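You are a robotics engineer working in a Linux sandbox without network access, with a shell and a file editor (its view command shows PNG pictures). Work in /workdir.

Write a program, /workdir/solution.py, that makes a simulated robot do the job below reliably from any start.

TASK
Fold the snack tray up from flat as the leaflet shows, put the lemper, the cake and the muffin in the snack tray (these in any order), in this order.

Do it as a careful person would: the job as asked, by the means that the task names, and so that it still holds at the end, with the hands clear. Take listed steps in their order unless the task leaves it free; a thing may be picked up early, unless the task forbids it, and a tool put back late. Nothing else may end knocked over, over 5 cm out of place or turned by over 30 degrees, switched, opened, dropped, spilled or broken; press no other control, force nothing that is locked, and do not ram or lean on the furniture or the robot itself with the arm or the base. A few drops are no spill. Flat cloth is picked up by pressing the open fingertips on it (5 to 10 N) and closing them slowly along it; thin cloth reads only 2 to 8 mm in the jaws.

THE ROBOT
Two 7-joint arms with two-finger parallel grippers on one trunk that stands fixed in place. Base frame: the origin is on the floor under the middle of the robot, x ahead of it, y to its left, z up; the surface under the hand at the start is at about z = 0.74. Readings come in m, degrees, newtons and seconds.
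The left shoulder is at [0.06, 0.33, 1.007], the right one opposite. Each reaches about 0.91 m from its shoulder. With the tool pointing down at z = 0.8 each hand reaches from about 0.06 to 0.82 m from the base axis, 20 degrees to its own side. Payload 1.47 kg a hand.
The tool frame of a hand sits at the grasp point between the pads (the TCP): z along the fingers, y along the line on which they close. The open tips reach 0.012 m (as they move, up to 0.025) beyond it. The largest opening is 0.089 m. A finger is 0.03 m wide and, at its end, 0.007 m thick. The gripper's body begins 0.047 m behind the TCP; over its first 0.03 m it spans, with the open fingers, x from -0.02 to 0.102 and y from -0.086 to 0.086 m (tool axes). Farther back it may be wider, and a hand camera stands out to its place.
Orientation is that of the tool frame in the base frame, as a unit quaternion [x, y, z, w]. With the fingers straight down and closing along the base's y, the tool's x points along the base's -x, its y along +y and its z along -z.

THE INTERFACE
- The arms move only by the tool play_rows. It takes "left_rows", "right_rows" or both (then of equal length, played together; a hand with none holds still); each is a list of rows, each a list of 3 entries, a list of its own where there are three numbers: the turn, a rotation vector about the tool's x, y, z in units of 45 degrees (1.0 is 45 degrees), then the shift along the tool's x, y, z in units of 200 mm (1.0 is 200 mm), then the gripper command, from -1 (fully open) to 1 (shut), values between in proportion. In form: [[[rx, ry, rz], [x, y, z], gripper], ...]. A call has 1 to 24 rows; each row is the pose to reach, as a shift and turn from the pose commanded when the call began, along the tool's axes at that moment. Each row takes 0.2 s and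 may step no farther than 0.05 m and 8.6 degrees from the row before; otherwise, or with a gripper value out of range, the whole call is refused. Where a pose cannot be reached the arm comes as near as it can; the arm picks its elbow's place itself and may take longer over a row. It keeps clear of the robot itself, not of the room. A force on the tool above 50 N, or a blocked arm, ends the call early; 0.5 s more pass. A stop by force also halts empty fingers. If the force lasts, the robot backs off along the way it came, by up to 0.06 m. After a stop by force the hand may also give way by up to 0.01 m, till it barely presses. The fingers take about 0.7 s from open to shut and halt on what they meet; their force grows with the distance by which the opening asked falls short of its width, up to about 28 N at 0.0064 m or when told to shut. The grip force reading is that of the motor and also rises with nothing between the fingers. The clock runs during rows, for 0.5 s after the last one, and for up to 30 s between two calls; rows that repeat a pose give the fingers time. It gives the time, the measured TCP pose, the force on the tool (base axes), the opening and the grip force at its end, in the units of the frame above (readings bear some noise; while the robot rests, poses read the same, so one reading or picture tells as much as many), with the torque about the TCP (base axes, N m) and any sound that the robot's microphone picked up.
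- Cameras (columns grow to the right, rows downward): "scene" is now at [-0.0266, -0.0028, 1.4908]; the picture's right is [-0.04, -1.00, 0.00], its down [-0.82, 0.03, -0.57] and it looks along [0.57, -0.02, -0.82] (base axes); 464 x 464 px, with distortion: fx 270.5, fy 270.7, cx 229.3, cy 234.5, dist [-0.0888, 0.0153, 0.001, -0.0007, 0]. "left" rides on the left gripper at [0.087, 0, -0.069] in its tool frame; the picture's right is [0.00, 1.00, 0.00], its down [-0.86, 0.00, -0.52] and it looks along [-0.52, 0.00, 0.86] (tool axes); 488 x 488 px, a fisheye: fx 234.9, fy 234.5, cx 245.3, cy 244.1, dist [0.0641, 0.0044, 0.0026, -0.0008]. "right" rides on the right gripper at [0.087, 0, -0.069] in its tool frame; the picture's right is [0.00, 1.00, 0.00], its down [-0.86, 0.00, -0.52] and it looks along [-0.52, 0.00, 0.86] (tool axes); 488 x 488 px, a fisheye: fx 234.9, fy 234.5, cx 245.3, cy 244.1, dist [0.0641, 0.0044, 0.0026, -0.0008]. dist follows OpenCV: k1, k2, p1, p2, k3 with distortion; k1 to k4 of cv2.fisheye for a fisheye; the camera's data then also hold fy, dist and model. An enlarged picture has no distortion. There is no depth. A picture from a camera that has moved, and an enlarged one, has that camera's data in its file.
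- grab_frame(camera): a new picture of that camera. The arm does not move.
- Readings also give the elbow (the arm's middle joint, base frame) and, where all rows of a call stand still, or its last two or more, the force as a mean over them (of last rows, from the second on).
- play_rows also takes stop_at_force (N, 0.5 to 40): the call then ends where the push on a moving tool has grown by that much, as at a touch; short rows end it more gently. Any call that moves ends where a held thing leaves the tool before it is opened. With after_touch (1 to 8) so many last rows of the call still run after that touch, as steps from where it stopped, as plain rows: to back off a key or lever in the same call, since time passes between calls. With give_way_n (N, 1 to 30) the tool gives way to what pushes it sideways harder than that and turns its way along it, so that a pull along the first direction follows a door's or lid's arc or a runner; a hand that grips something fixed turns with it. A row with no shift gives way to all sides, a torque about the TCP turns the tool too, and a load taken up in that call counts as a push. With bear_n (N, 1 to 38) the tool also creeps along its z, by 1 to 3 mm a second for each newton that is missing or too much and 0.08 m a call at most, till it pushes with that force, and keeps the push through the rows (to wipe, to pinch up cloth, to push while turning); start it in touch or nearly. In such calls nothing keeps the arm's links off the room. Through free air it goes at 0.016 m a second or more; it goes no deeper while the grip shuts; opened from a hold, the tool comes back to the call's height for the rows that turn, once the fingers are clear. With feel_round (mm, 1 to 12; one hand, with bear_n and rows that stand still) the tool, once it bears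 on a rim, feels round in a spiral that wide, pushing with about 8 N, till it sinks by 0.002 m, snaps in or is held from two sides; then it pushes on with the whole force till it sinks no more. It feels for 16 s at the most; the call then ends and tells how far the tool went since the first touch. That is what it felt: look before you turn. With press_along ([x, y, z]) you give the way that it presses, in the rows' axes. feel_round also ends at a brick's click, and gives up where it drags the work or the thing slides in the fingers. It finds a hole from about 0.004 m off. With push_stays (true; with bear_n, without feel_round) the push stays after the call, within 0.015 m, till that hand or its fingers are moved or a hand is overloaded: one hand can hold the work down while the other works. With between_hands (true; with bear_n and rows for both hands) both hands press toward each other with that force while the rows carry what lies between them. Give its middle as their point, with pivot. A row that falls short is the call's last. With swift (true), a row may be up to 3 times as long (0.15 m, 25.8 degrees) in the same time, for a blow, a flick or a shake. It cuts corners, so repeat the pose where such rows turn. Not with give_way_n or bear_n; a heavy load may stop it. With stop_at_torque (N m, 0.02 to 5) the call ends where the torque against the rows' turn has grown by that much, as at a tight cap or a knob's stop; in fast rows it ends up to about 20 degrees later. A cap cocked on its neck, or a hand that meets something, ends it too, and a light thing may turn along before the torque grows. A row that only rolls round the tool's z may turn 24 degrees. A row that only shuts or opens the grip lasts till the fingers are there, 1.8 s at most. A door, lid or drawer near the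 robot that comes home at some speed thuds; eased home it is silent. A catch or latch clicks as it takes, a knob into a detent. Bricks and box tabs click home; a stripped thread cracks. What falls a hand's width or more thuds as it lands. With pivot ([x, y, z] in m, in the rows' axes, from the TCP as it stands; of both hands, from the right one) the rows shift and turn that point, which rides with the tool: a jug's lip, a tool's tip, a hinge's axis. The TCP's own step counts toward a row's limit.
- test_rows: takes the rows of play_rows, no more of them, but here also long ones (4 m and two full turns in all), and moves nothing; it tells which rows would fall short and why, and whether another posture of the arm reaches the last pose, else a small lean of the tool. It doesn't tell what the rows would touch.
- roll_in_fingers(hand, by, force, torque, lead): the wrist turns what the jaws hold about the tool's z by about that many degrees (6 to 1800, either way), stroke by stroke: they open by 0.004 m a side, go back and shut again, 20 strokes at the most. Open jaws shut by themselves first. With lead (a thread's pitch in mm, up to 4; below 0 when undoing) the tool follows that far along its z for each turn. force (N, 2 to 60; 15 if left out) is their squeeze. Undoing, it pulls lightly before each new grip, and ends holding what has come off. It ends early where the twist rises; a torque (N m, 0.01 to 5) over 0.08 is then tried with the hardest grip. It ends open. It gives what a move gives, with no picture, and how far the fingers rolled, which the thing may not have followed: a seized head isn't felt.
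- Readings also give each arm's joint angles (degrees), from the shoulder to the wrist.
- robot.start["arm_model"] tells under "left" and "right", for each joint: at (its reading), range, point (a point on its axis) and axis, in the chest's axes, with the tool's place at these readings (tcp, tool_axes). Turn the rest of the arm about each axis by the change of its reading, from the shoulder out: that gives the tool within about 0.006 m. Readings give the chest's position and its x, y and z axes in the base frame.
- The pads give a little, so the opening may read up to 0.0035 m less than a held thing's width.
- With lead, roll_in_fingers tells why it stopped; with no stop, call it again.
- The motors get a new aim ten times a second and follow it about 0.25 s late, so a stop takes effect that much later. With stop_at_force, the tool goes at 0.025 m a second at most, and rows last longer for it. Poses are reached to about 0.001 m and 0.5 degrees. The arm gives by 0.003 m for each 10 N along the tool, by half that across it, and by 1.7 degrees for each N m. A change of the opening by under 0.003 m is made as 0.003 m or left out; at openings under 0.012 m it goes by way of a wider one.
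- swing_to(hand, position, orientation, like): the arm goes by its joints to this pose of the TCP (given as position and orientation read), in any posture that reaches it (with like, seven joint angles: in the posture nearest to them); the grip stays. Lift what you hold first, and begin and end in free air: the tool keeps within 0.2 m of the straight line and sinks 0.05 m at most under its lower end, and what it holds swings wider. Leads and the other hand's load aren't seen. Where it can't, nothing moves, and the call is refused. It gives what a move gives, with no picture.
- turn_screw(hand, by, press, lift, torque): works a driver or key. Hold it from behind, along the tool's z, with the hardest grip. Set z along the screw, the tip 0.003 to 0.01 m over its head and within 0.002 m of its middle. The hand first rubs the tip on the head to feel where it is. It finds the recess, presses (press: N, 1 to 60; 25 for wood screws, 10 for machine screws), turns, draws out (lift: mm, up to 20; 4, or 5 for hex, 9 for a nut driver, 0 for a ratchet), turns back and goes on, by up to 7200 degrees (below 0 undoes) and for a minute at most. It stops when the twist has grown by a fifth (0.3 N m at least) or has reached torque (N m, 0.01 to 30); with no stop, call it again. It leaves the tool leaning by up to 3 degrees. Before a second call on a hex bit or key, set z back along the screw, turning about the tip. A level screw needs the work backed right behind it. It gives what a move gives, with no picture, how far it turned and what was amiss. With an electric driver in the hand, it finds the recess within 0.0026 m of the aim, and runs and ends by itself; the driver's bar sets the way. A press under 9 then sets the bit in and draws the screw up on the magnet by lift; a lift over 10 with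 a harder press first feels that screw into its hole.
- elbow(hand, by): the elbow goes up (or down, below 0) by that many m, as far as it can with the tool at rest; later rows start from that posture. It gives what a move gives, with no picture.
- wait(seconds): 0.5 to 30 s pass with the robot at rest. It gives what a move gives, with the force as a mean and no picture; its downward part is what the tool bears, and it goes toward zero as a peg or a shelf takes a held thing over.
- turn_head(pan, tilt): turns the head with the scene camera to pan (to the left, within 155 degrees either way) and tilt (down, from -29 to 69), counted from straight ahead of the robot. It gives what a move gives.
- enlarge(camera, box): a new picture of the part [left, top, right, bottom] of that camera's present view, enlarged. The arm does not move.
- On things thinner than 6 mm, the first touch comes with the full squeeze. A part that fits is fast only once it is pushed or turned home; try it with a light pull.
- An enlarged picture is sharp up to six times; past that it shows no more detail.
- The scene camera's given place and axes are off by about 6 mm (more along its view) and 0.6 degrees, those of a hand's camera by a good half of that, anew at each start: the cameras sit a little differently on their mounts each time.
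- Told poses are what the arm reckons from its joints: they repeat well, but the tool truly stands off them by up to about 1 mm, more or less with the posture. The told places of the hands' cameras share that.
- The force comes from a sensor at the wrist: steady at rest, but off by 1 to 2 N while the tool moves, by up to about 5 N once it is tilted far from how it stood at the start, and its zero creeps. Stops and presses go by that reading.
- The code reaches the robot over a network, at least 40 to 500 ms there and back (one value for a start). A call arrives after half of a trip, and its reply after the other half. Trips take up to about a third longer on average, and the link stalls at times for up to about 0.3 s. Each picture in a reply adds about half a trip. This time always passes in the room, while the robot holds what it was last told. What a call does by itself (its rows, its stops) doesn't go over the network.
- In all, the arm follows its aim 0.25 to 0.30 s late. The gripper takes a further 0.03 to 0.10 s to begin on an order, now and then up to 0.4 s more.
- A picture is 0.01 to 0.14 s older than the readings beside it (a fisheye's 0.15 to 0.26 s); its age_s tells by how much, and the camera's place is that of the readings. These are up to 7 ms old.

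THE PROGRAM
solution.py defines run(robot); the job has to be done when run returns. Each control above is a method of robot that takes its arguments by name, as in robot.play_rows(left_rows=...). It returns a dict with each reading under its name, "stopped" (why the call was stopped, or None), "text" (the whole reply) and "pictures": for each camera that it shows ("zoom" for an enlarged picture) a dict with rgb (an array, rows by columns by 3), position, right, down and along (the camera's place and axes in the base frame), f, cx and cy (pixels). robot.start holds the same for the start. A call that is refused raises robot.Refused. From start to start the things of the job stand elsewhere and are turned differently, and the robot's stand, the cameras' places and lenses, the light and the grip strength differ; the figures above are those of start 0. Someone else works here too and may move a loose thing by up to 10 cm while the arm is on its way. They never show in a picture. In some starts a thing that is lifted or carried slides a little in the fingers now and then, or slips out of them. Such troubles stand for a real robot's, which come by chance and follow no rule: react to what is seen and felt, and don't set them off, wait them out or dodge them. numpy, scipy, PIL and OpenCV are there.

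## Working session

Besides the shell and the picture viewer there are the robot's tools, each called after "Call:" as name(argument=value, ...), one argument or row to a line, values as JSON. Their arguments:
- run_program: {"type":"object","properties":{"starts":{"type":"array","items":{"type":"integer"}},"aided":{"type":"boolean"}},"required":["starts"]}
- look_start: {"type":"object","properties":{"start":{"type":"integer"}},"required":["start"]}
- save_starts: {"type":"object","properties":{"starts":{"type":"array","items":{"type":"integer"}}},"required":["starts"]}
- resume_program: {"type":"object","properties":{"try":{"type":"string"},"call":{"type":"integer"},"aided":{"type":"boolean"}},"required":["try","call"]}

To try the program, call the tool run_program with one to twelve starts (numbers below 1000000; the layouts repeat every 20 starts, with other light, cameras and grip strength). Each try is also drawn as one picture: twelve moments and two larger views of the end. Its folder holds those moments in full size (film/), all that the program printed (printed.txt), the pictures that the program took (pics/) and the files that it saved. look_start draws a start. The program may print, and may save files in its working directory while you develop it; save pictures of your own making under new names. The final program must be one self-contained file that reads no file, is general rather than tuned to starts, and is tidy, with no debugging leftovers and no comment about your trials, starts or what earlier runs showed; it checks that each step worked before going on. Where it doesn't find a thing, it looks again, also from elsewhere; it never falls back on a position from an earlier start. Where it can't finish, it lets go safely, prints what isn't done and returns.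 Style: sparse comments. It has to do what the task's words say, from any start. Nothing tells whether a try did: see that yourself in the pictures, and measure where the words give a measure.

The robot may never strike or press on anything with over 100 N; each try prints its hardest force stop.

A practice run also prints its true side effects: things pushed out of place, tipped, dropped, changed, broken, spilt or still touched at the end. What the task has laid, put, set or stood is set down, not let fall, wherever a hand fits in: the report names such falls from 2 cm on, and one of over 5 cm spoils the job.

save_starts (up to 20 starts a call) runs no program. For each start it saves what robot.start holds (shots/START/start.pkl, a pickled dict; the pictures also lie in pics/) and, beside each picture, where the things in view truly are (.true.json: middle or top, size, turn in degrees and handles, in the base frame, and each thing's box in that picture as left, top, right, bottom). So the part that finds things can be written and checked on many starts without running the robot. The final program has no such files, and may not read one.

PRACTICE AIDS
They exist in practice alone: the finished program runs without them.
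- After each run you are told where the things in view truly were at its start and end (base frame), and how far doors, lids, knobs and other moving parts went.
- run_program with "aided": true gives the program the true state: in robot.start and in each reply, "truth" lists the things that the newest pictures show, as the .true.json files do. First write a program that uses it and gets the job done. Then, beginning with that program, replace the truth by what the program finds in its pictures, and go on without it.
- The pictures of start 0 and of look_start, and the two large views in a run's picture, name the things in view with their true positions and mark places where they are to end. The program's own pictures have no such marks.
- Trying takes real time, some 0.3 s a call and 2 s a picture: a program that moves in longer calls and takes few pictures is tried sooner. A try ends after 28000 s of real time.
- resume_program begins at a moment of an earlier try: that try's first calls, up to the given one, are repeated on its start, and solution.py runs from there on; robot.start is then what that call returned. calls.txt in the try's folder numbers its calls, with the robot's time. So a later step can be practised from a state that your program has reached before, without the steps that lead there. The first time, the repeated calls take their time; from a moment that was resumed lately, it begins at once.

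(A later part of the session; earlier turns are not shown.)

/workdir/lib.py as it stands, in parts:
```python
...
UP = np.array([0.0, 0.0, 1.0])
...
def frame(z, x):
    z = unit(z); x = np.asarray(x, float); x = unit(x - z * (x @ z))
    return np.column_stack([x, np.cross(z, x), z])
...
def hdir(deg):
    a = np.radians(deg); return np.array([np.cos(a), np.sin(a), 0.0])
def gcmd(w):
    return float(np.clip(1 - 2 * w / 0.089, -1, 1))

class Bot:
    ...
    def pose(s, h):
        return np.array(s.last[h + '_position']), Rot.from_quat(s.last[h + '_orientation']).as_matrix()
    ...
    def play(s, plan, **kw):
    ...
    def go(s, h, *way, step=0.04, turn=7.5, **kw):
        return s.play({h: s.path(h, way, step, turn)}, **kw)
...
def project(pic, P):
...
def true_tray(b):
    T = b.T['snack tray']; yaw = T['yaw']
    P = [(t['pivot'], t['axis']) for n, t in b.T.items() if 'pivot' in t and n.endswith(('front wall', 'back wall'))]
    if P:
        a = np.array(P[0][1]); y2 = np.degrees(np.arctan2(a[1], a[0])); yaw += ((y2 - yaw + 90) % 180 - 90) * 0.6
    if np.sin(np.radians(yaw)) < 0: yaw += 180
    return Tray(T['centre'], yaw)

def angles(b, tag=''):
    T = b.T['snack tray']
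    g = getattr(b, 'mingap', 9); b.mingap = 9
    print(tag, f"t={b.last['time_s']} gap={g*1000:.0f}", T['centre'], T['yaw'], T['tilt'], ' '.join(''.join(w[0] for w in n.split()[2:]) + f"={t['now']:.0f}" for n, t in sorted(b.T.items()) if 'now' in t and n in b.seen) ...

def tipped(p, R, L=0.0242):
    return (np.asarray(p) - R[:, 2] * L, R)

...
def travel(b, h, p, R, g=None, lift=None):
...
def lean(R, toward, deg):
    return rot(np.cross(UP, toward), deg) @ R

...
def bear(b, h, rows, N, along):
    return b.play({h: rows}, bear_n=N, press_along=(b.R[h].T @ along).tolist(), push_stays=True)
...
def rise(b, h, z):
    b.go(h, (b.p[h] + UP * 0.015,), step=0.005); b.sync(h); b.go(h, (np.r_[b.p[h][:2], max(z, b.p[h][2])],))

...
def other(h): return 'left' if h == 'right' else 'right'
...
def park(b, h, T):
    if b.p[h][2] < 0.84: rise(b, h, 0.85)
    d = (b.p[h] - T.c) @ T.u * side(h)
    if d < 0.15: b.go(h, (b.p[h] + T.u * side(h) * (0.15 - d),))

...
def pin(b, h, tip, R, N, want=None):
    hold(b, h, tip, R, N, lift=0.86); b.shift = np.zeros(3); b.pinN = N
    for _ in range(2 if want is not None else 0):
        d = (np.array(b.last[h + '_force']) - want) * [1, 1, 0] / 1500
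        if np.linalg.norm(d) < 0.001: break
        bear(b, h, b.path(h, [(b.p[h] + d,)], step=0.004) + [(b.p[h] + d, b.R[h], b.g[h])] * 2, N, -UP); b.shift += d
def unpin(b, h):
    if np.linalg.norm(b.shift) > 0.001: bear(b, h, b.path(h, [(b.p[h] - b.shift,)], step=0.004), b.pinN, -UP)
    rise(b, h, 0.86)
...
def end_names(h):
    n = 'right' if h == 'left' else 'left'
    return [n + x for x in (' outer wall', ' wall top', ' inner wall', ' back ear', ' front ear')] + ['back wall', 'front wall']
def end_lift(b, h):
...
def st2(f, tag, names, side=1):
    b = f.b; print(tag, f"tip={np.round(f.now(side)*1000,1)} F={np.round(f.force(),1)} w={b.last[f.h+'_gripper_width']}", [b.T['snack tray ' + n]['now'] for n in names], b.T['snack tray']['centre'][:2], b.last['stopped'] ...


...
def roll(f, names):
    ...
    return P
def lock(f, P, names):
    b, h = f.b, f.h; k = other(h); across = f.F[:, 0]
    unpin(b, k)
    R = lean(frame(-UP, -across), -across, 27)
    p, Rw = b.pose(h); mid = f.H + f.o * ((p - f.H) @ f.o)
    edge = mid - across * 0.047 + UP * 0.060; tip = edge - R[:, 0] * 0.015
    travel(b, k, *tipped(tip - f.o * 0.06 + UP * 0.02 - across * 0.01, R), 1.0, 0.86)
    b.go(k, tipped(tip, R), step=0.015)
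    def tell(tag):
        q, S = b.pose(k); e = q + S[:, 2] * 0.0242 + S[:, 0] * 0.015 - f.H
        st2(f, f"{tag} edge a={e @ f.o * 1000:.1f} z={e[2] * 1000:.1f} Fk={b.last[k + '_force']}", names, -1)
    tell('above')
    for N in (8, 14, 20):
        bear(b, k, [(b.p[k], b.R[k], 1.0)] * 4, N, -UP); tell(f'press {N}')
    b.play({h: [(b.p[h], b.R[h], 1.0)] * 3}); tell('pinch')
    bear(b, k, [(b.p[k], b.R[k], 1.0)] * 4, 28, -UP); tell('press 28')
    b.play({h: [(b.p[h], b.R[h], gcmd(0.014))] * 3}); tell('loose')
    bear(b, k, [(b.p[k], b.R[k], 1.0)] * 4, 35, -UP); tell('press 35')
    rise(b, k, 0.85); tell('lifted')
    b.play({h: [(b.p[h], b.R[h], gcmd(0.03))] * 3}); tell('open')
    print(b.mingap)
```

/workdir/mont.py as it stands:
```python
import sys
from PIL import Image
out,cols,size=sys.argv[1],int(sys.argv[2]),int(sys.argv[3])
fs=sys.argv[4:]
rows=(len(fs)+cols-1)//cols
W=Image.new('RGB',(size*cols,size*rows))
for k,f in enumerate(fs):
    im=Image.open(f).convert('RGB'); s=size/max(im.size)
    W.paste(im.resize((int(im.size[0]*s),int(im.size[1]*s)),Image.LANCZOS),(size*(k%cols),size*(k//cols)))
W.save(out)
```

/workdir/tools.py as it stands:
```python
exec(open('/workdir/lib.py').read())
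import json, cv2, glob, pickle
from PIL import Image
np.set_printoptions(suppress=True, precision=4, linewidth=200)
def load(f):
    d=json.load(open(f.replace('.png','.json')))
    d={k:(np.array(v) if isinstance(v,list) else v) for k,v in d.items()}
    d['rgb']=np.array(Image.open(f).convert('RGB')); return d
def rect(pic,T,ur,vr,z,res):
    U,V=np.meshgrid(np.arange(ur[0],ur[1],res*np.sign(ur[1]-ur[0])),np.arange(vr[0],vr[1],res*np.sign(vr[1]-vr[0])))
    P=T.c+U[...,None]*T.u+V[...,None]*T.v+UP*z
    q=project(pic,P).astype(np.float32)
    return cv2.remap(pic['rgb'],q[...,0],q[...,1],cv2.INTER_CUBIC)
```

```bash
cd /workdir; cat runs/036_start18/printed.txt | cut -c1-220; tail -5 runs/036_start18/calls.txt; cat runs/029_start18/printed.txt | cut -c1-200
```

```text
press tip=[48.2 -0.3] F=[8.4 2. ] w=0.0315 [0.0, -0.0, -0.0, 77.2, 73.5, 85.2, 84.8] [0.43, 0.117, 0.741] 94.0 0 H [-0.3, -2.3, 29.0] 
carried tip=[28.2 38.8] F=[6.6 4.7] w=0.0311 [-0.0, 16.3, 37.9, 77.2, 73.5, 85.2, 84.8] [0.43, 0.118]  
rel tip=[58.3 26.9] F=[-0.3 -0.5] w=0.0301 [0.0, 2.4, 13.7, 77.2, 73.5, 85.2, 84.8] [0.43, 0.118, 0.741] 94.0 0 H [-0.2, -2.0, 29.1] 
up tip=[81.6 44.3] F=[ 1.  -0.7] w=0.0 [12.7, 13.9, 31.0, 77.2, 73.4, 85.2, 84.8] [0.43, 0.118]  
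up tip=[-14.7  83.5] F=[0.4 0.8] w=0.0 [85.6, 12.7, 28.5, 88.7, 88.5, 82.8, 80.5] [0.43, 0.118]  
roll tip=[-20.4  80.8] F=[0.2 0.8] w=0.028 [90.5, 12.9, 28.6, 90.0, 90.0, 82.8, 80.5] [0.43, 0.118]  
roll tip=[-26.2  71.5] F=[-0.1  2.4] w=0.0563 [90.5, 19.4, 39.0, 90.1, 90.1, 82.8, 80.5] [0.43, 0.118]  
roll tip=[-30.1  62.6] F=[0.  2.8] w=0.0563 [90.5, 31.0, 43.0, 90.0, 90.1, 82.8, 80.5] [0.43, 0.118]  
roll tip=[-31.   55.3] F=[-1.   3.2] w=0.0563 [90.0, 42.1, 44.9, 89.6, 89.8, 82.8, 80.5] [0.43, 0.118]  
down tip=[-30.4  47.8] F=[-1.   2.4] w=0.0522 [88.9, 56.5, 45.9, 89.3, 89.3, 82.8, 80.7] [0.43, 0.118]  
down tip=[-28.8  43.6] F=[-0.3  1.5] w=0.0318 [87.3, 69.3, 41.4, 89.0, 88.9, 82.8, 80.8] [0.43, 0.118]  
   STOPPED stopped in row 3 (right hand): the held thing left the tool; the commanded pose is now the measured one
down tip=[-28.2  32.9] F=[-0.1  0.8] w=0.0297 [89.0, 77.6, 52.3, 89.5, 92.4, 83.0, 82.1] [0.43, 0.118] stopped in row 3 (right hand): the held thing left the tool; the commanded pose is now the measured one 
   STOPPED stopped in row 3 (right hand): the held thing left the tool; the commanded pose is now the measured one
down tip=[-25.4  22.4] F=[0.4 0.3] w=0.0262 [89.4, 84.5, 62.5, 90.0, 91.9, 83.8, 83.5] [0.43, 0.118] stopped in row 3 (right hand): the held thing left the tool; the commanded pose is now the measured one 
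down tip=[-18.5  15.4] F=[1.5 4.3] w=0.0196 [89.3, 86.5, 76.1, 89.4, 89.4, 84.2, 84.2] [0.43, 0.118]  
down tip=[-15.9  15.1] F=[-2.   2.9] w=0.0171 [88.6, 79.7, 87.7, 89.3, 89.3, 84.2, 84.2] [0.43, 0.118]  
above edge a=-4.8 z=59.5 Fk=[0.2, 0.2, 0.8] tip=[-12.5  14.7] F=[-0.1  3.6] w=0.014 [89.1, 73.5, 98.7, 89.4, 89.4, 84.2, 84.2] [0.431, 0.117]  
press 8 edge a=-5.1 z=51.4 Fk=[-1.9, 1.8, 7.1] tip=[-12.5  14.7] F=[0. 4.] w=0.014 [89.1, 73.5, 98.7, 89.4, 89.4, 84.2, 84.2] [0.431, 0.117]  
press 14 edge a=-5.0 z=51.2 Fk=[-4.5, 3.8, 13.6] tip=[-12.5  14.7] F=[0.1 3.8] w=0.014 [89.1, 73.5, 98.7, 89.4, 89.4, 84.2, 84.2] [0.431, 0.117]  
press 20 edge a=-4.7 z=51.1 Fk=[-7.2, 4.7, 21.3] tip=[-12.6  14.7] F=[0.2 3.6] w=0.0143 [89.1, 73.5, 98.7, 89.4, 89.4, 84.2, 84.2] [0.431, 0.117]  
pinch edge a=-4.7 z=51.1 Fk=[-5.4, 4.9, 18.2] tip=[-8.5 14.1] F=[2.8 2.8] w=0.0095 [89.7, 75.1, 105.3, 89.5, 89.5, 84.2, 84.2] [0.433, 0.118]  
press 28 edge a=-4.1 z=50.9 Fk=[-8.1, 5.6, 27.9] tip=[-8. 14.] F=[1.6 1.3] w=0.0095 [89.7, 76.1, 104.2, 89.5, 89.5, 84.2, 84.2] [0.434, 0.117]  
loose edge a=-0.1 z=49.6 Fk=[-5.2, 1.2, 26.6] tip=[-9.7 14.1] F=[ 0.9 -1.2] w=0.0143 [89.3, 89.7, 89.5, 89.5, 89.5, 87.4, 87.4] [0.436, 0.117]  heard: click, click ['heard']
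   STOPPED stopped in row 4 (left hand): the force on the tool passed its limit at 50 N (the readings are from after the stop); the commanded pose is now the measured one
press 35 edge a=1.7 z=49.6 Fk=[0.8, 0.8, 2.8] tip=[-10.9  14.2] F=[-0.2 -0.6] w=0.0143 [89.4, 95.2, 85.3, 89.5, 89.5, 87.8, 87.8] [0.44, 0.116] stopped in row 4 (left hand): the force on the tool passed its limit at 50 N
lifted edge a=0.7 z=79.4 Fk=[0.2, -0.3, 0.6] tip=[-10.2  13.9] F=[-0.2 -0.7] w=0.0143 [89.4, 95.2, 85.3, 89.5, 89.5, 87.9, 87.8] [0.441, 0.116]  
open edge a=1.0 z=79.5 Fk=[0.3, 0.0, 0.7] tip=[-18.3  14.3] F=[-0.3 -0.7] w=0.0304 [89.4, 95.2, 85.3, 89.5, 89.5, 87.9, 87.8] [0.441, 0.116]  
0.010678089871781028
 t=288.8 gap=11 [0.441, 0.116, 0.742] 90.0 0 bw=88 fw=88 lbe=90 lfe=90 liw=85 low=89 lwt=95 rbe=76 rfe=75 riw=0 row=-0 rwt=0
133 285.4 s play_rows
134 286.6 s play_rows
135 287.4 s play_rows
136 288.8 s play_rows
137 288.8 s grab_frame
carry lat=-0.5 tip=[47.3 -0.5] F=[15.4  2.8] w=0.0385 [-0.0] [0.428, 0.115, 0.741] 94.0 0 H [8.7, 1.0, 31.1] 
carry lat=-2.2 tip=[47.   0.8] F=[15.2 -0.5] w=0.0385 [1.5] [0.428, 0.115, 0.741] 94.0 0 H [8.5, 1.1, 31.1] 
carry lat=0.6 tip=[46.8  3.4] F=[15.9 -0.8] w=0.0385 [4.3] [0.428, 0.115, 0.741] 94.0 0 H [8.7, 1.1, 31.3] 
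carry lat=-0.8 tip=[46.5  7.9] F=[15.6 -1.1] w=0.0385 [10.2] [0.428, 0.115, 0.741] 94.0 0 H [8.5, 1.0, 31.5] 
carry lat=0.9 tip=[45.3 11.4] F=[16.7 -1.5] w=0.0388 [14.3] [0.428, 0.115, 0.741] 94.0 0 H [8.8, 1.0, 31.1] 
carried tip=[29.4 36.5] F=[13.1  8.3] w=0.0381 [50.2] [0.428, 0.115, 0.741] 94.0 0 H [8.5, 1.4, 31.6] 
rel tip=[51.  26.1] F=[-0.2 -0.2] w=0.0353 [21.5] [0.428, 0.115, 0.741] 94.0 0 H [8.2, 1.1, 31.7] 
gap 0.00399357771417249
over tip=[-33.3  25. ] F=[8.7 8.9] w=0.0 [141.7, -13.0, -13.0] [0.428, 0.115] 
bear 16 tip=[-36.7  20.4] F=[10.2 11.2] w=0.0 [150.0, -39.3, -39.3] [0.428, 0.115] 
bear 24 tip=[-40.   13.3] F=[15.1 23.3] w=0.0 [161.3, -78.9, -78.9] [0.428, 0.115] 
bear 28 tip=[-40.2  13.1] F=[17.3 28.5] w=0.0 [161.6, -78.9, -78.9] [0.428, 0.115] 
released tip=[17.1 66.8] F=[-0.4  0.1] w=0.0 [91.4, -41.5, -41.5] [0.428, 0.115] 
 t=67.2 gap=8 [0.428, 0.115, 0.741] 94.0 0 bw=91 fw=0 lbe=-42 lfe=0 liw=-0 low=0 lwt=-0 rbe=-42 rfe=0 row=0 rwt=-0
carry lat=-0.2 tip=[47.6  4.8] F=[15.4 -0.3] w=0.0381 [5.8] [0.429, 0.117, 0.741] 94.0 0 H [-9.7, -2.7, 33.5] 
carry lat=-0.3 tip=[46.6  8.2] F=[15.8  0.4] w=0.0381 [9.8] [0.429, 0.117, 0.741] 94.0 0 H [-9.7, -2.7, 33.5] 
carry lat=-0.4 tip=[46.  11.2] F=[16.2 -0.9] w=0.0381 [13.4] [0.429, 0.117, 0.741] 94.0 0 H [-9.7, -2.6, 33.5] 
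carry lat=1.0 tip=[45.1 14.9] F=[16.2 -0.6] w=0.0381 [17.8] [0.429, 0.117, 0.741] 94.0 0 H [-9.6, -2.6, 33.3] 
carry lat=-0.2 tip=[43.2 19.9] F=[15.7  1.4] w=0.0381 [23.8] [0.429, 0.117, 0.741] 94.0 0 H [-9.7, -2.7, 33.5] 
carried tip=[26.5 39.6] F=[13.1 10.5] w=0.0371 [54.0] [0.429, 0.117, 0.741] 94.0 0 H [-9.4, -2.4, 33.2] 
rel tip=[47.4 18.4] F=[0.  0.5] w=0.0347 [24.0] [0.429, 0.117, 0.741] 94.0 0 H [-9.1, -2.3, 33.0] 
gap 0.0009757524295376759
over tip=[-30.8  27. ] F=[6.8 7.8] w=0.0 [138.6, -6.6, -6.6] [0.429, 0.117] 
bear 16 tip=[-33.9  22.9] F=[ 5.2 13.9] w=0.0 [145.5, -24.3, -24.3] [0.429, 0.117] 
bear 24 tip=[-38.2  15.4] F=[ 4.1 17.6] w=0.0 [158.9, -69.0, -69.0] [0.429, 0.117] 
bear 28 tip=[-38.8  13.7] F=[ 2.2 27.4] w=0.0 [161.2, -78.9, -78.9] [0.429, 0.117] 
released tip=[13.2 63.9] F=[0.2 0.3] w=0.0 [90.4, -39.9, -39.9] [0.429, 0.117] 
 t=134.7 gap=10 [0.428, 0.116, 0.741] 94.0 0 bw=91 fw=90 lbe=-42 lfe=-40 low=0 lwt=-0 rbe=-42 rfe=-40 riw=-0 row=0 rwt=-0
posture right [63.5, 27.1, -20.5, 120.9, 56.4, 30.8, 83.5] [ 35.  25.   9. 123.  37.  22.  96.]
   STOPPED stopped in row 12 (left hand): the force on the tool passed its limit at 50 N (the readings are from after the stop); the commanded pose is now the measured one
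right back ear -14.6 [0.5, 0.1, 0.6]
 t=161.8 gap=52 [0.453, 0.112, 0.741] 76.0 0 bw=91 fw=90 lbe=-42 lfe=-40 liw=-0 low=0 lwt=-0 rbe=-15 riw=-0 row=0 rwt=-0
right front ear -39.8 [0.2, 0.0, 0.8]
 t=172.7 gap=52 [0.453, 0.112, 0.741] 76.0 0 bw=91 fw=90 lbe=-42 lfe=-40 liw=-0 low=0 lwt=-0 rbe=-15 riw=-0 row=0 rwt=-0
left back ear 150.5 [0.3, -1.0, -0.2]
 t=198.7 gap=50 [0.459, 0.117, 0.741] 76.0 0 bw=84 fw=90 lbe=76 lfe=-40 liw=-0 low=0 lwt=-0 rbe=-15 rfe=-40 row=0 rwt=-0
left front ear 148.7 [-0.9, -0.1, 0.0]
 t=208.9 gap=50 [0.459, 0.118, 0.741] 76.0 0 bw=84 fw=84 lbe=76 lfe=75 liw=-0 low=0 lwt=-0 rbe=-15 rfe=-40 row=0 rwt=-0
press tip=[49.  -0.4] F=[8.1 4. ] w=0.0315 [0.0, -0.0, -0.0, 75.7, 75.3] [0.459, 0.118, 0.741] 76.0 0 H [-1.1, -2.8, 28.1] 
carried tip=[29.3 38.4] F=[6.1 4.3] w=0.0311 [-0.0, 17.2, 35.5, 75.7, 75.3] [0.459, 0.118] 
rel tip=[58.5 28. ] F=[-0.5 -0.4] w=0.0301 [0.6, 3.0, 12.4, 75.7, 75.3] [0.459, 0.118, 0.741] 76.0 0 H [-1.6, -1.8, 28.6] 
hook tip=[107.8   5.4] F=[-0.7 -0.3] w=0.0301 [0.6, 3.0, 12.4, 75.7, 75.3] [0.459, 0.118, 0.741] 76.0 0 H [-1.4, -1.9, 28.5] 
 t=230.7 gap=113 [0.459, 0.118, 0.741] 76.0 0 bw=84 fw=84 lbe=76 lfe=75 liw=12 low=1 lwt=3 rbe=-15 rfe=-40 row=0 rwt=-0
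```

View /workdir/runs/036_start18/film.png

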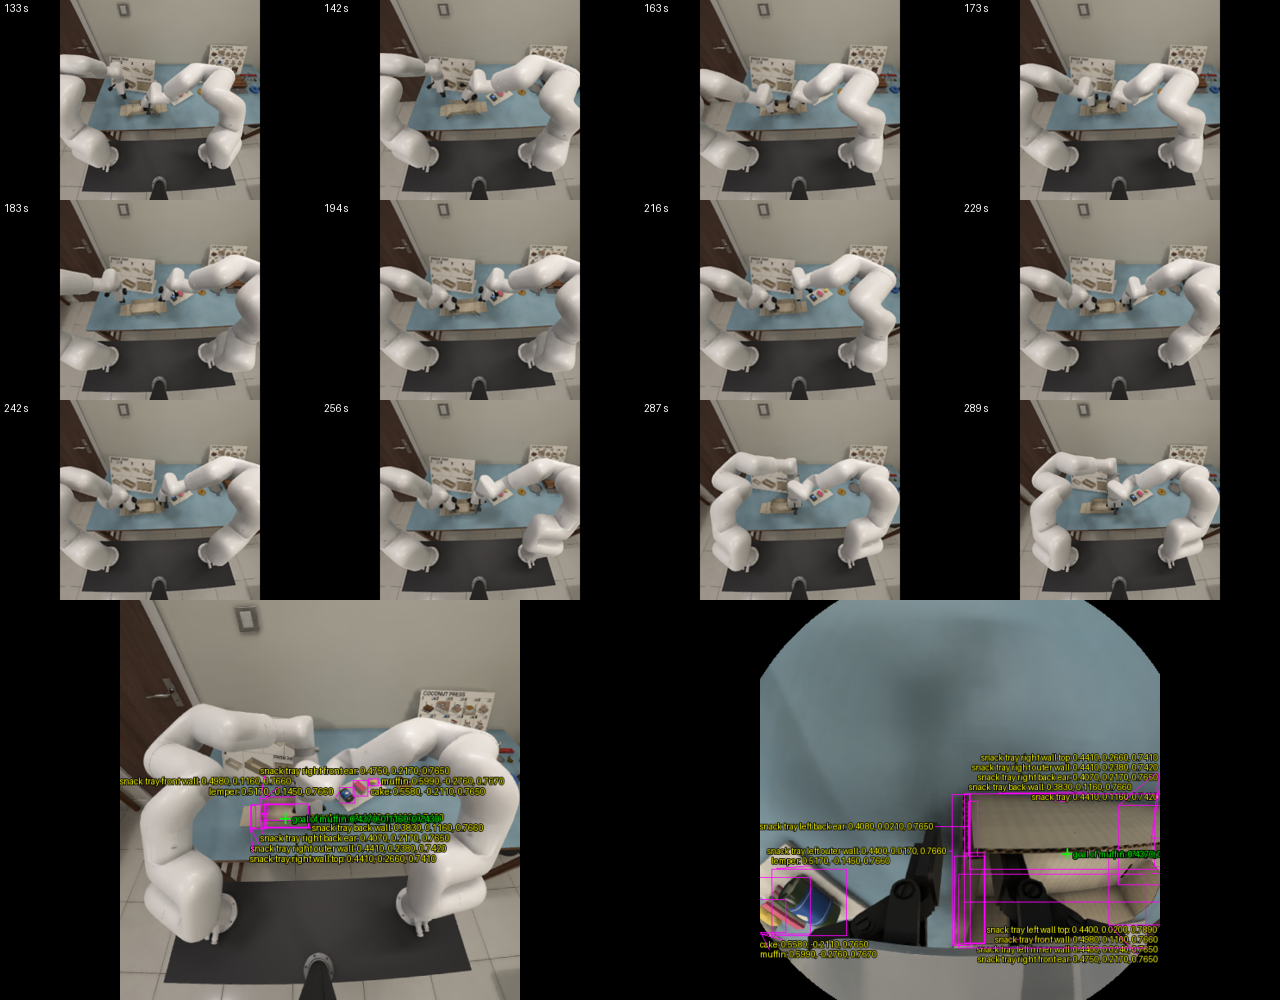

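```bash
cd /workdir; cat > t.py <<'EOF'
exec(open('tools.py').read())
ims=[]
for s in range(20):
    pic=load(glob.glob(f'shots/{s}/pics/*scene.png')[0])
    X,Y=np.meshgrid(np.arange(1.0,0.1,-0.003),np.arange(0.65,-0.55,-0.003),indexing='ij')
    P=np.stack([X,Y,np.full_like(X,0.741)],-1)
    q=project(pic,P).astype(np.float32)
    im=cv2.remap(pic['rgb'],q[...,0],q[...,1],cv2.INTER_CUBIC)
    T={}
    for f in glob.glob(f'shots/{s}/pics/*.true.json'):
        for t in json.load(open(f))['things']: T[t['name']]=t
    px=lambda p:(int((0.65-p[1])/0.003),int((1.0-p[0])/0.003))
    def box(c,yaw,a,b,col):
        u=hdir(yaw);v=hdir(yaw+90);c=np.array(c)
        cv2.polylines(im,[np.array([px(c+u*i*a/2+v*j*b/2) for i,j in((1,1),(1,-1),(-1,-1),(-1,1))])],True,col,1)
    t=T['snack tray']; box(t['centre'],t['yaw'],0.4,0.208,(255,0,0))
    for n in ('cake board','tray leaflet','lemper','cake','muffin'):
        if n in T: box(T[n]['centre'],T[n]['yaw'],T[n]['size'][0],T[n]['size'][1],(255,255,0))
    for x in (0.3,0.4,0.5,0.6,0.7):
        for y in (-0.2,0,0.2,0.4): cv2.circle(im,px((x,y)),1,(0,0,255),-1)
    cv2.putText(im,str(s),(5,20),0,0.7,(255,255,255),2)
    print(s,t['centre'],t['yaw'],[(n,T[n]['centre'],T[n]['yaw'],T[n]['size']) for n in ('cake board','tray leaflet') if n in T], [n for n in T if not n.startswith('snack') and n not in('cake board','tray leaflet','lemper','cake','muffin')])
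    ims.append(im)
W=np.vstack([np.hstack(ims[i:i+4]) for i in range(0,20,4)])
Image.fromarray(W).save('v/layouts.png')
EOF
python3 t.py
```

```text
0 [0.48, 0.072, 0.741] 112.0 [] []
1 [0.442, 0.268, 0.741] -75.0 [('cake board', [0.41, -0.092, 0.744], -78.0, [0.13, 0.235, 0.009]), ('tray leaflet', [0.656, 0.427, 0.873], -85.0, [0.42, 0.193, 0.265])] ['sieve disc', 'pulp bag']
2 [0.448, 0.285, 0.741] -84.0 [('cake board', [0.452, -0.05, 0.744], 134.0, [0.13, 0.235, 0.009])] []
3 [0.452, 0.145, 0.741] -63.0 [] []
4 [0.558, 0.193, 0.741] -71.0 [('cake board', [0.593, -0.128, 0.744], 116.0, [0.13, 0.235, 0.009])] []
5 [0.473, 0.256, 0.741] 66.0 [('cake board', [0.576, -0.075, 0.744], -1.0, [0.13, 0.235, 0.009])] ['sieve disc']
6 [0.473, 0.249, 0.741] 29.0 [('cake board', [0.578, -0.094, 0.744], 70.0, [0.13, 0.235, 0.009])] ['sieve disc']
7 [0.459, 0.085, 0.741] -104.0 [('cake board', [0.529, -0.278, 0.744], -97.0, [0.13, 0.235, 0.009])] []
8 [0.387, 0.126, 0.741] -123.0 [('cake board', [0.47, -0.202, 0.744], -111.0, [0.13, 0.235, 0.009]), ('tray leaflet', [0.674, 0.27, 0.873], -109.0, [0.42, 0.193, 0.265])] []
9 [0.575, 0.287, 0.741] 132.0 [('cake board', [0.468, -0.154, 0.744], 58.0, [0.13, 0.235, 0.009])] []
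10 [0.627, 0.088, 0.741] -79.0 [('cake board', [0.672, -0.244, 0.744], -116.0, [0.13, 0.235, 0.009])] ['sieve disc']
11 [0.48, 0.211, 0.741] 33.0 [('cake board', [0.622, -0.193, 0.744], -152.0, [0.13, 0.235, 0.009])] []
12 [0.372, 0.129, 0.741] -141.0 [('cake board', [0.397, -0.167, 0.744], -141.0, [0.13, 0.235, 0.009])] ['sieve disc']
13 [0.474, 0.124, 0.741] -105.0 [] []
14 [0.455, 0.299, 0.741] -89.0 [('cake board', [0.534, -0.105, 0.744], -124.0, [0.13, 0.235, 0.009]), ('tray leaflet', [0.784, 0.312, 0.873], -76.0, [0.42, 0.193, 0.265])] []
15 [0.466, 0.274, 0.741] -85.0 [('cake board', [0.487, -0.172, 0.744], -1.0, [0.13, 0.235, 0.009])] []
16 [0.464, 0.262, 0.741] 85.0 [('cake board', [0.556, -0.1, 0.744], 130.0, [0.13, 0.235, 0.009])] []
17 [0.389, 0.193, 0.741] 106.0 [('cake board', [0.448, -0.238, 0.744], 153.0, [0.13, 0.235, 0.009]), ('tray leaflet', [0.714, 0.234, 0.873], -96.0, [0.42, 0.193, 0.265])] []
18 [0.427, 0.116, 0.741] 94.0 [] []
19 [0.466, 0.257, 0.741] -61.0 [('cake board', [0.442, -0.061, 0.744], -29.0, [0.13, 0.235, 0.009])] ['sieve disc']
```

View /workdir/v/layouts.png

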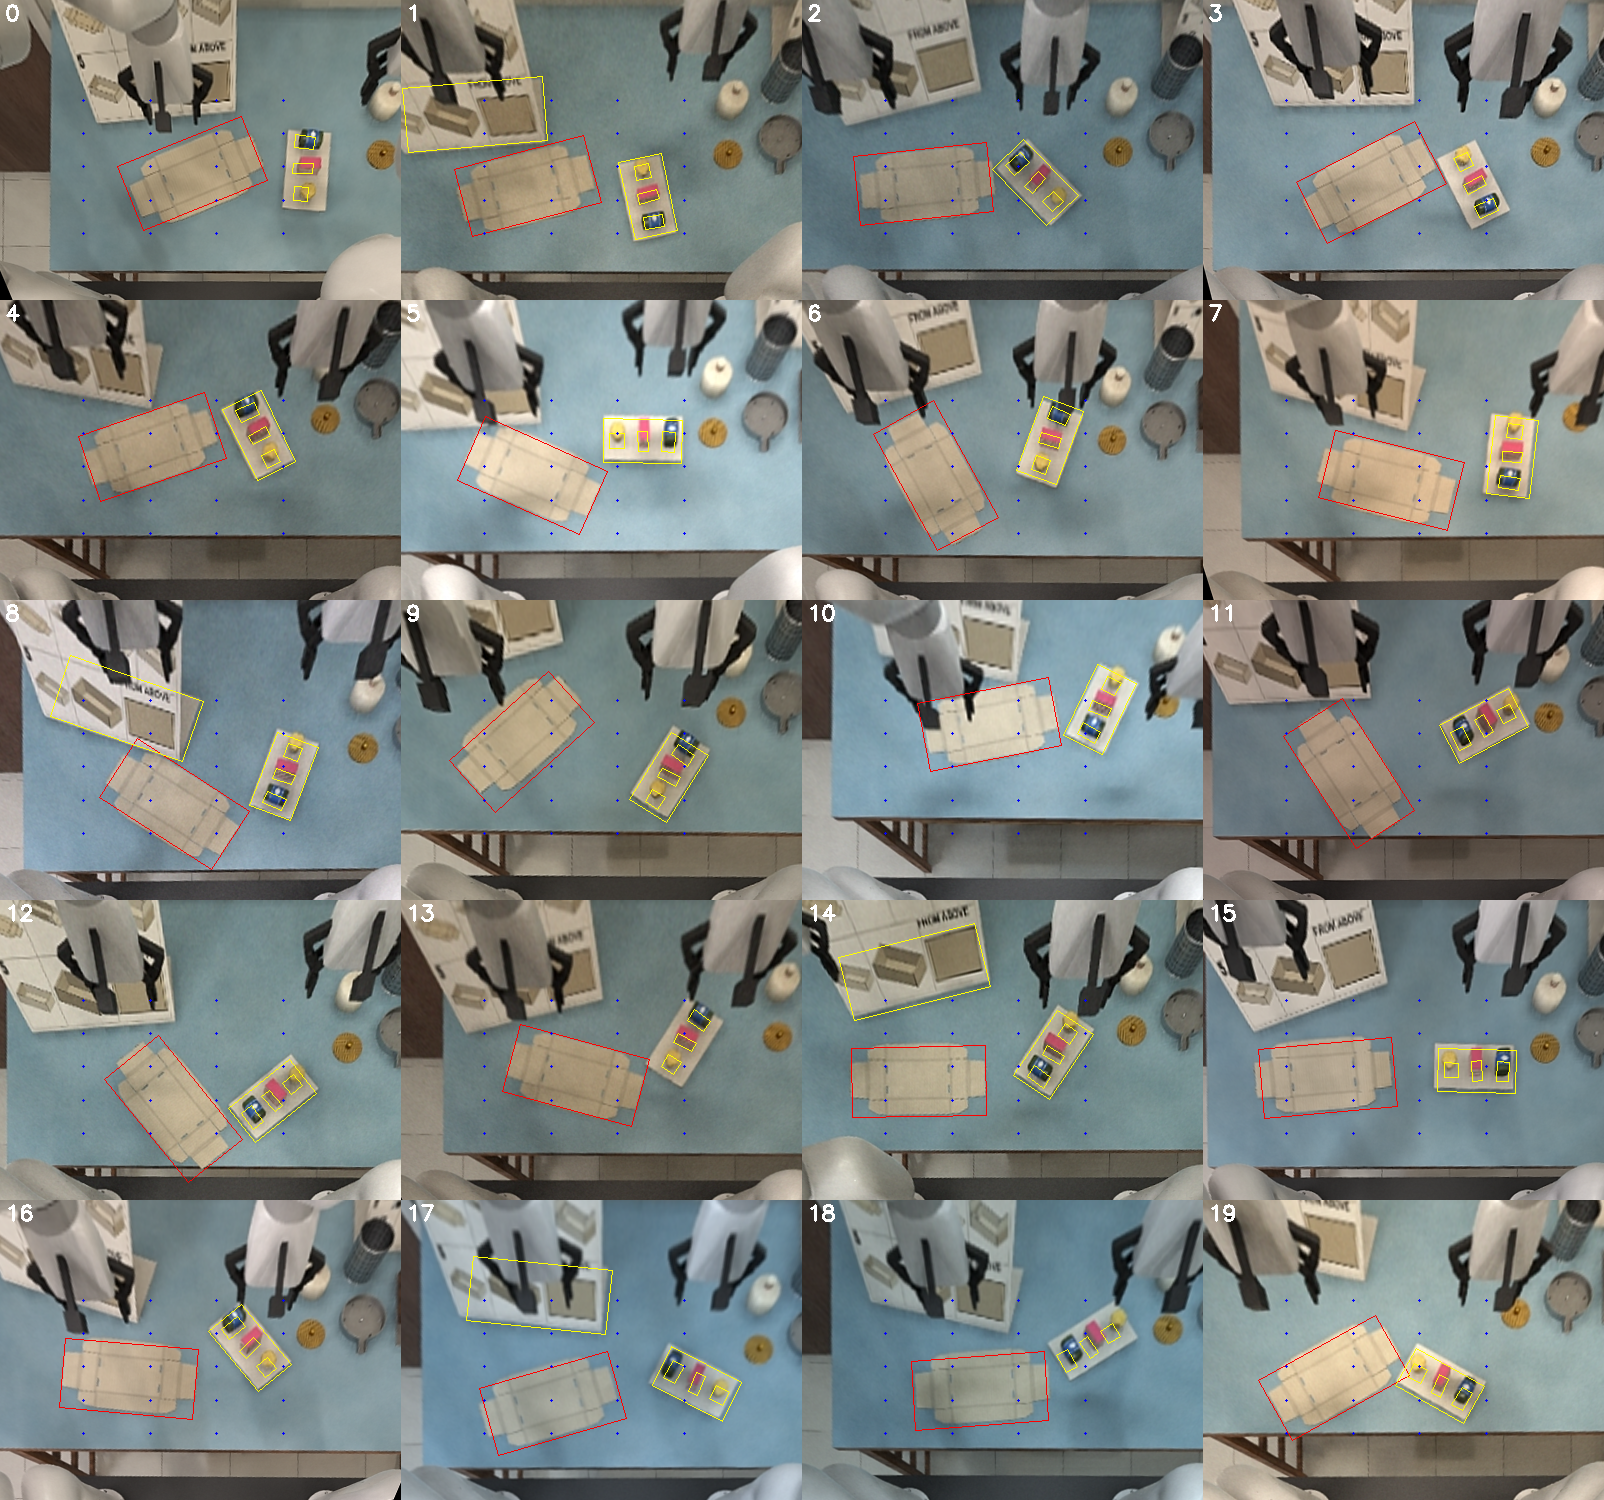

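```bash
cd /workdir; python3 - <<'EOF'
s=open('lib.py').read()
i=s.index('def lock(f, P, names):')
s=s[:i]+'''def press(b, k, N, n=4):
    d = np.clip(np.array(b.last[k + '_force']) * [1, 1, 0] / 1300, -0.004, 0.004)
    return bear(b, k, [(b.p[k] + d, b.R[k], b.g[k])] * n, N, -UP)
def lock(f, P, names):
    b, h = f.b, f.h; k = other(h); across = f.F[:, 0]
    unpin(b, k)
    R = lean(frame(-UP, -across), -across, 27)
    p, Rw = b.pose(h); mid = f.H + f.o * ((p - f.H) @ f.o)
    edge = mid - across * 0.047 + UP * 0.060; tip = edge - R[:, 0] * 0.015
    travel(b, k, *tipped(tip - f.o * 0.06 + UP * 0.02 - across * 0.01, R), 1.0, 0.86)
    b.go(k, tipped(tip, R), step=0.015)
    clicks = [0]
    def tell(tag):
        q, S = b.pose(k); e = q + S[:, 2] * 0.0242 + S[:, 0] * 0.015 - f.H
        st2(f, f"{tag} edge a={e @ f.o * 1000:.1f} z={e[2] * 1000:.1f} Fk={b.last[k + '_force']}", names, -1)
        clicks[0] += str(b.last.get('heard', '')).count('click')
        return clicks[0] >= 2
    tell('above')
    press(b, k, 8); tell('press 8')
    for N in (12, 20, 28, 35):
        press(b, k, N)
        if tell(f'press {N}'): break
        b.play({h: [(b.p[h], b.R[h], 1.0)] * 3})
        if tell('pinch'): break
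        press(b, k, N)
        if tell(f'press {N}'): break
        b.play({h: [(b.p[h], b.R[h], gcmd(0.014))] * 3})
        if tell('loose'): break
    rise(b, k, 0.85); tell('lifted')
    b.play({h: [(b.p[h], b.R[h], gcmd(0.03))] * 3}); tell('open')
    print(b.mingap)
'''
open('lib.py','w').write(s)
EOF
cat > e.py <<'EOF'
def run(robot):
    b = Bot(robot); b.g['left']=1.0; b.g['right']=gcmd(0.03); b.shift=np.zeros(3); b.pinN=28
    T = true_tray(b)
    rise(b,'right',0.86); park(b,'left',T); 
    b.go('left',(T(0.25,0,0.16),frame(-UP,b.R['left'][:,0]))); angles(b)
    m = T.u
    pin(b,'right',T(-0.045,0,0.003), lean(frame(-UP,-m),-m,8), 28, m*3); angles(b)
    f = end_lift(b,'left'); names = end_names('left')
    P = roll(f, names); lock(f, P, names); angles(b)
    park(b,'right',T); rise(b,'left',0.9); angles(b)
EOF
cat lib.py e.py > solution.py
```

```text
(no output)
```

Call:
resume_program(
  try="036_start18",
  call=137,
  aided=true,
)

```text
start 18: the program ran to its end; ended at 387 s after 61 calls; force stops 1, the hardest at 50 N; side effects: none; picture: runs/037_start18/film.png
truly, at the start (base frame, m): snack tray middle [0.427, 0.116, 0.741], turned 94.0 degrees; lemper middle [0.517, -0.145, 0.766], turned -60.0 degrees; snack tray inside top [0.423, 0.115, 0.743], turned 94.0 degrees; cake middle [0.558, -0.211, 0.765], turned -145.0 degrees; muffin middle [0.599, -0.276, 0.767], turned -148.0 degrees; snack tray front wall middle [0.507, 0.121, 0.741], turned to -0.0 degrees (shut 90.0, open 0.0); snack tray back wall middle [0.347, 0.11, 0.741], turned to -0.0 degrees (shut 90.0, open 0.0); snack tray right outer wall middle [0.418, 0.238, 0.741], turned to 0.0 degrees (shut 90.0, open 0.0); snack tray right front ear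 middle [0.498, 0.24, 0.741], turned to 0.0 degrees (shut 90.0, open 0.0); snack tray right wall top middle [0.416, 0.265, 0.741], turned to -0.0 degrees (shut 90.0, open 0.0); snack tray right back ear middle [0.339, 0.229, 0.741], turned to -0.0 degrees (shut 90.0, open 0.0); snack tray left outer wall middle [0.436, -0.007, 0.741], turned to 0.0 degrees (shut 90.0, open 0.0); snack tray left front ear middle [0.514, 0.002, 0.741], turned to -0.0 degrees (shut 90.0, open 0.0); snack tray right inner wall middle [0.414, 0.292, 0.741], turned to -0.0 degrees (shut 90.0, open 0.0); snack tray left back ear middle [0.356, -0.009, 0.741], turned to 0.0 degrees (shut 90.0, open 0.0); snack tray left wall top middle [0.438, -0.034, 0.741], turned to -0.0 degrees (shut 90.0, open 0.0)
truly, at the end (base frame, m): snack tray middle [0.445, 0.118, 0.741], turned 90.0 degrees; lemper middle [0.517, -0.145, 0.766], turned -60.0 degrees; snack tray inside top [0.441, 0.118, 0.743], turned 90.0 degrees; cake middle [0.558, -0.211, 0.765], turned -145.0 degrees; muffin middle [0.599, -0.276, 0.767], turned -148.0 degrees; snack tray left wall top middle [0.445, 0.023, 0.789], turned to 93.4 degrees (shut 90.0, open 0.0); snack tray left outer wall middle [0.445, 0.02, 0.766], turned to 89.4 degrees (shut 90.0, open 0.0); snack tray left inner wall middle [0.445, 0.027, 0.766], turned to 85.7 degrees (shut 90.0, open 0.0); snack tray left front ear middle [0.477, 0.023, 0.765], turned to 89.5 degrees (shut 90.0, open 0.0); snack tray left back ear middle [0.412, 0.023, 0.765], turned to 89.5 degrees (shut 90.0, open 0.0); snack tray right wall top middle [0.445, 0.214, 0.79], turned to 80.4 degrees (shut 90.0, open 0.0); snack tray right front ear middle [0.477, 0.213, 0.765], turned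 to 89.5 degrees (shut 90.0, open 0.0); snack tray right inner wall middle [0.445, 0.21, 0.767], turned to 98.6 degrees (shut 90.0, open 0.0); snack tray right outer wall middle [0.445, 0.217, 0.766], turned to 89.5 degrees (shut 90.0, open 0.0); snack tray right back ear middle [0.413, 0.213, 0.765], turned to 89.5 degrees (shut 90.0, open 0.0); snack tray front wall middle [0.502, 0.118, 0.766], turned to 88.9 degrees (shut 90.0, open 0.0)
truly, parts that move: snack tray front wall turns from 90 (shut) to 0 (open) degrees: -0 at the start, -0 to 88.9 on the way, 88.9 at the end; snack tray back wall turns from 90 (shut) to 0 (open) degrees: -0 at the start, -0 to 88.1 on the way, 88 at the end; snack tray right outer wall turns from 90 (shut) to 0 (open) degrees: 0 at the start, -0.1 to 90.5 on the way, 89.5 at the end; snack tray right front ear turns from 90 (shut) to 0 (open) degrees: 0 at the start, 0 to 90 on the way, 89.5 at the end; snack tray right wall top turns from 90 (shut) to 0 (open) degrees: -0 at the start, -0 to 98.9 on the way, 80.4 at the end; snack tray right back ear turns from 90 (shut) to 0 (open) degrees: -0 at the start, -0 to 90 on the way, 89.5 at the end; snack tray left outer wall turns from 90 (shut) to 0 (open) degrees: 0 at the start, 0 to 90.5 on the way, 89.4 at the end; snack tray left front ear turns from 90 (shut) to 0 (open) degrees: -0 at the start, -0 to 92.4 on the way, 89.5 at the end
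51.8 z=31.5 Fk=[-0.1, 0.9, -0.6] tip=[-15.   18.9] F=[-1.2 11.3] w=0.0178 [88.7, 85.9, 78.3, 89.4, 89.4, 88.0, 88.0] [0.444, 0.119]  
press 12 edge a=-151.3 z=9.2 Fk=[0.0, 0.8, -0.6] tip=[-14.5  18.7] F=[-0.6 13.8] w=0.0175 [88.7, 84.7, 79.9, 89.4, 89.4, 88.0, 88.0] [0.444, 0.119]  
loose edge a=-150.5 z=6.0 Fk=[-3.4, -3.4, 10.4] tip=[-13.6  18.9] F=[0.9 0.8] w=0.0164 [88.6, 80.1, 87.1, 89.4, 89.4, 88.0, 88.0] [0.444, 0.119]  
press 20 edge a=-150.4 z=6.1 Fk=[-2.3, -3.0, 19.5] tip=[-13.6  18.9] F=[1.7 0.6] w=0.0164 [88.6, 80.1, 87.1, 89.4, 89.4, 88.0, 88.0] [0.444, 0.119]  
pinch edge a=-150.4 z=6.1 Fk=[-2.4, -3.0, 19.7] tip=[-11.3  19.1] F=[3.2 1.1] w=0.0136 [89.6, 71.6, 100.7, 89.5, 89.5, 88.0, 88.0] [0.444, 0.119]  
press 20 edge a=-150.5 z=6.3 Fk=[-0.6, 0.7, 20.2] tip=[-7.2 19. ] F=[5.3 1.5] w=0.0095 [89.9, 70.6, 109.4, 89.6, 89.6, 88.0, 88.0] [0.444, 0.119]  
loose edge a=-150.4 z=6.4 Fk=[-0.6, 0.8, 20.1] tip=[-9.3 19.1] F=[-0.3  0.9] w=0.0136 [89.5, 76.8, 102.1, 89.5, 89.5, 88.0, 88.1] [0.444, 0.119]  
press 28 edge a=-150.4 z=6.2 Fk=[-2.7, -3.9, 29.6] tip=[-9.3 19.1] F=[-0.3  0.8] w=0.0136 [89.5, 77.6, 101.4, 89.5, 89.5, 88.0, 88.1] [0.444, 0.119]  
pinch edge a=-150.5 z=6.2 Fk=[-2.6, -3.7, 29.4] tip=[-7.1 19.1] F=[0.7 0.8] w=0.0095 [89.6, 79.0, 101.4, 89.5, 89.5, 88.0, 88.1] [0.444, 0.119]  
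press 28 edge a=-150.4 z=6.6 Fk=[1.1, 0.8, 27.6] tip=[-7.2 19.2] F=[1.  1.3] w=0.0095 [89.6, 79.0, 101.4, 89.5, 89.5, 88.0, 88.1] [0.444, 0.119]  
loose edge a=-150.4 z=6.6 Fk=[1.0, 0.7, 27.8] tip=[-9.6 18.9] F=[-0.4  0.8] w=0.0136 [89.5, 79.2, 99.8, 89.5, 89.5, 88.0, 88.1] [0.444, 0.119]  
press 35 edge a=-150.4 z=6.3 Fk=[-3.3, -3.9, 36.5] tip=[-9.7 19. ] F=[-0.3  0.8] w=0.0136 [89.5, 79.2, 99.8, 89.5, 89.5, 88.0, 88.1] [0.444, 0.119]  
pinch edge a=-150.3 z=6.3 Fk=[-3.3, -3.9, 36.3] tip=[-7.1 19.1] F=[1.4 0.8] w=0.0095 [89.6, 80.3, 100.1, 89.5, 89.5, 88.0, 88.7] [0.444, 0.119]  heard: click, click ['heard']
lifted edge a=-156.9 z=76.5 Fk=[-0.2, 0.3, -0.8] tip=[-7.5 19.2] F=[-0.3  0.8] w=0.0095 [89.6, 80.3, 100.1, 89.5, 89.5, 88.0, 88.9] [0.445, 0.118]  
open edge a=-156.6 z=77.0 Fk=[-0.1, 0.5, -0.7] tip=[-17.6  19.5] F=[-0.4  0.8] w=0.0297 [89.5, 80.4, 98.6, 89.5, 89.5, 88.0, 88.9] [0.445, 0.118]  
-0.026859963583192564
 t=383.4 gap=-27 [0.445, 0.118, 0.741] 90.0 0 fw=89 lbe=90 lfe=90 liw=86 low=89 lwt=93 rbe=90 rfe=90 riw=99 row=90 rwt=80
 t=387.0 gap=61 [0.445, 0.118, 0.741] 90.0 0 fw=89 lbe=90 lfe=90 liw=86 low=89 lwt=93 rbe=90 rfe=90 riw=99 row=90 rwt=80
```

```bash
cd /workdir; cat runs/037_start18/printed.txt | cut -c1-240 | head -24
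```

```text
 t=294.4 gap=1 [0.441, 0.116, 0.742] 90.0 0 bw=88 fw=88 lbe=90 lfe=90 liw=85 low=89 lwt=95 rfe=75 riw=0 row=-0 rwt=0
 t=311.1 gap=173 [0.443, 0.118, 0.741] 90.0 0 bw=88 fw=88 lbe=90 lfe=90 liw=86 low=89 lwt=94 rbe=76 rfe=75 riw=0 row=0
press tip=[48.5  0.3] F=[8.2 0.7] w=0.0315 [0.0, 0.1, 0.1, 76.0, 74.7, 88.1, 88.0] [0.443, 0.118, 0.741] 90.0 0 H [1.1, 3.3, 27.5] 
carried tip=[28.7 38.9] F=[5.8 4.4] w=0.0311 [-0.0, 19.7, 32.5, 76.0, 74.7, 88.1, 88.1] [0.443, 0.117]  
rel tip=[59.  28.3] F=[-0.1  1. ] w=0.0301 [0.2, 5.3, 11.2, 76.0, 74.7, 88.1, 88.1] [0.443, 0.117, 0.741] 90.0 0 H [0.3, 1.9, 28.1] 
up tip=[82.1 43.6] F=[1.8 1. ] w=0.0 [12.1, 17.3, 26.9, 76.0, 74.7, 88.1, 88.1] [0.443, 0.117]  
up tip=[-15.   83.4] F=[0.6 2.3] w=0.0 [82.8, 19.7, 26.9, 88.7, 74.7, 87.5, 87.5] [0.443, 0.117]  
roll tip=[-20.5  79.4] F=[0.3 2.1] w=0.028 [90.5, 17.7, 24.2, 88.7, 90.0, 87.7, 87.6] [0.443, 0.117]  
roll tip=[-25.9  70.5] F=[0.3 3.6] w=0.0563 [90.5, 26.9, 32.0, 88.7, 90.0, 87.7, 87.7] [0.443, 0.117]  
roll tip=[-28.9  60.2] F=[0.1 3.9] w=0.0563 [90.5, 45.1, 31.2, 90.0, 90.0, 87.8, 87.7] [0.443, 0.117]  
roll tip=[-30.6  52.9] F=[-0.5  3.7] w=0.0563 [90.3, 59.4, 30.5, 89.8, 89.8, 87.8, 87.7] [0.443, 0.116]  
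down tip=[-30.8  46.7] F=[-0.2  3.6] w=0.0528 [90.4, 71.2, 30.4, 89.8, 89.8, 87.8, 87.7] [0.443, 0.116]  
down tip=[-29.   42.5] F=[0.1 2.5] w=0.0318 [88.4, 85.3, 25.5, 89.3, 89.3, 87.9, 87.7] [0.443, 0.116]  
down tip=[-28.1  31.4] F=[-0.9  4.4] w=0.029 [89.8, 98.8, 31.3, 89.5, 89.5, 87.9, 87.7] [0.443, 0.116]  
down tip=[-25.9  20.6] F=[-1.6  3.7] w=0.0262 [89.7, 98.9, 49.0, 89.5, 89.5, 88.0, 87.7] [0.443, 0.116]  
down tip=[-21.2  18.8] F=[-2.4 10.8] w=0.0213 [89.6, 98.7, 58.2, 89.5, 89.5, 88.0, 87.7] [0.443, 0.116]  
down tip=[-20.   18.9] F=[-6.2 11.5] w=0.0203 [88.7, 96.6, 62.4, 89.4, 89.4, 88.0, 87.7] [0.443, 0.116]  
   TEXT time_s: 356.6
left_position: [0.4759, 0.2104, 0.785]
left_orientation: [1.0, -0.001, 0.01, 0.011]
left_force: [-2.0, -0.9, 12.6]
left_moment: [-0.75, -0.25, -0.05]
left_gripper_width: 0.0192
left_grip_force: 18.3
```

```bash
cd /workdir; sed -n 25,34p runs/037_start18/printed.txt | cut -c1-240; python3 mont.py v/a.png 3 520 $(ls runs/037_start18/film/* | tail -6); ls runs/037_start18/film runs/037_start18/pics | head -30
```

```text
left_joint angles: [23.8, 11.4, -7.8, 137.9, 5.1, 29.5, 11.7]
left_elbow: [0.1621, 0.29
posture right [36.8, 21.4, 16.9, 111.2, -20.5, 43.1, 35.1] [ 67.  23.  -6. 113. -37.  37. -90.]
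above edge a=-154.9 z=76.8 Fk=[-0.1, 0.7, -0.9] tip=[-16.2  18.8] F=[-1.3 13. ] w=0.0192 [88.6, 91.0, 70.7, 89.4, 89.4, 88.0, 88.0] [0.444, 0.119]  
press 8 edge a=-152.1 z=67.3 Fk=[0.1, 0.7, -0.4] tip=[-16.2  18.8] F=[-1.5 13.9] w=0.0192 [88.6, 91.0, 70.8, 89.4, 89.4, 88.0, 88.0] [0.444, 0.119]  
press 12 edge a=-151.5 z=45.4 Fk=[0.0, 0.7, -0.8] tip=[-16.2  18.8] F=[-1.8 13. ] w=0.0192 [88.6, 91.0, 70.8, 89.4, 89.4, 88.0, 88.0] [0.444, 0.119]  
pinch edge a=-151.8 z=31.5 Fk=[-0.1, 0.9, -0.6] tip=[-15.   18.9] F=[-1.2 11.3] w=0.0178 [88.7, 85.9, 78.3, 89.4, 89.4, 88.0, 88.0] [0.444, 0.119]  
press 12 edge a=-151.3 z=9.2 Fk=[0.0, 0.8, -0.6] tip=[-14.5  18.7] F=[-0.6 13.8] w=0.0175 [88.7, 84.7, 79.9, 89.4, 89.4, 88.0, 88.0] [0.444, 0.119]  
loose edge a=-150.5 z=6.0 Fk=[-3.4, -3.4, 10.4] tip=[-13.6  18.9] F=[0.9 0.8] w=0.0164 [88.6, 80.1, 87.1, 89.4, 89.4, 88.0, 88.0] [0.444, 0.119]  
press 20 edge a=-150.4 z=6.1 Fk=[-2.3, -3.0, 19.5] tip=[-13.6  18.9] F=[1.7 0.6] w=0.0164 [88.6, 80.1, 87.1, 89.4, 89.4, 88.0, 88.0] [0.444, 0.119]  
runs/037_start18/film:
00_214s.png
01_227s.png
02_241s.png
03_254s.png
04_269s.png
05_284s.png
06_300s.png
07_318s.png
08_336s.png
09_356s.png
10_375s.png
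11_387s.png

runs/037_start18/pics:
173_right.json
173_right.png
```

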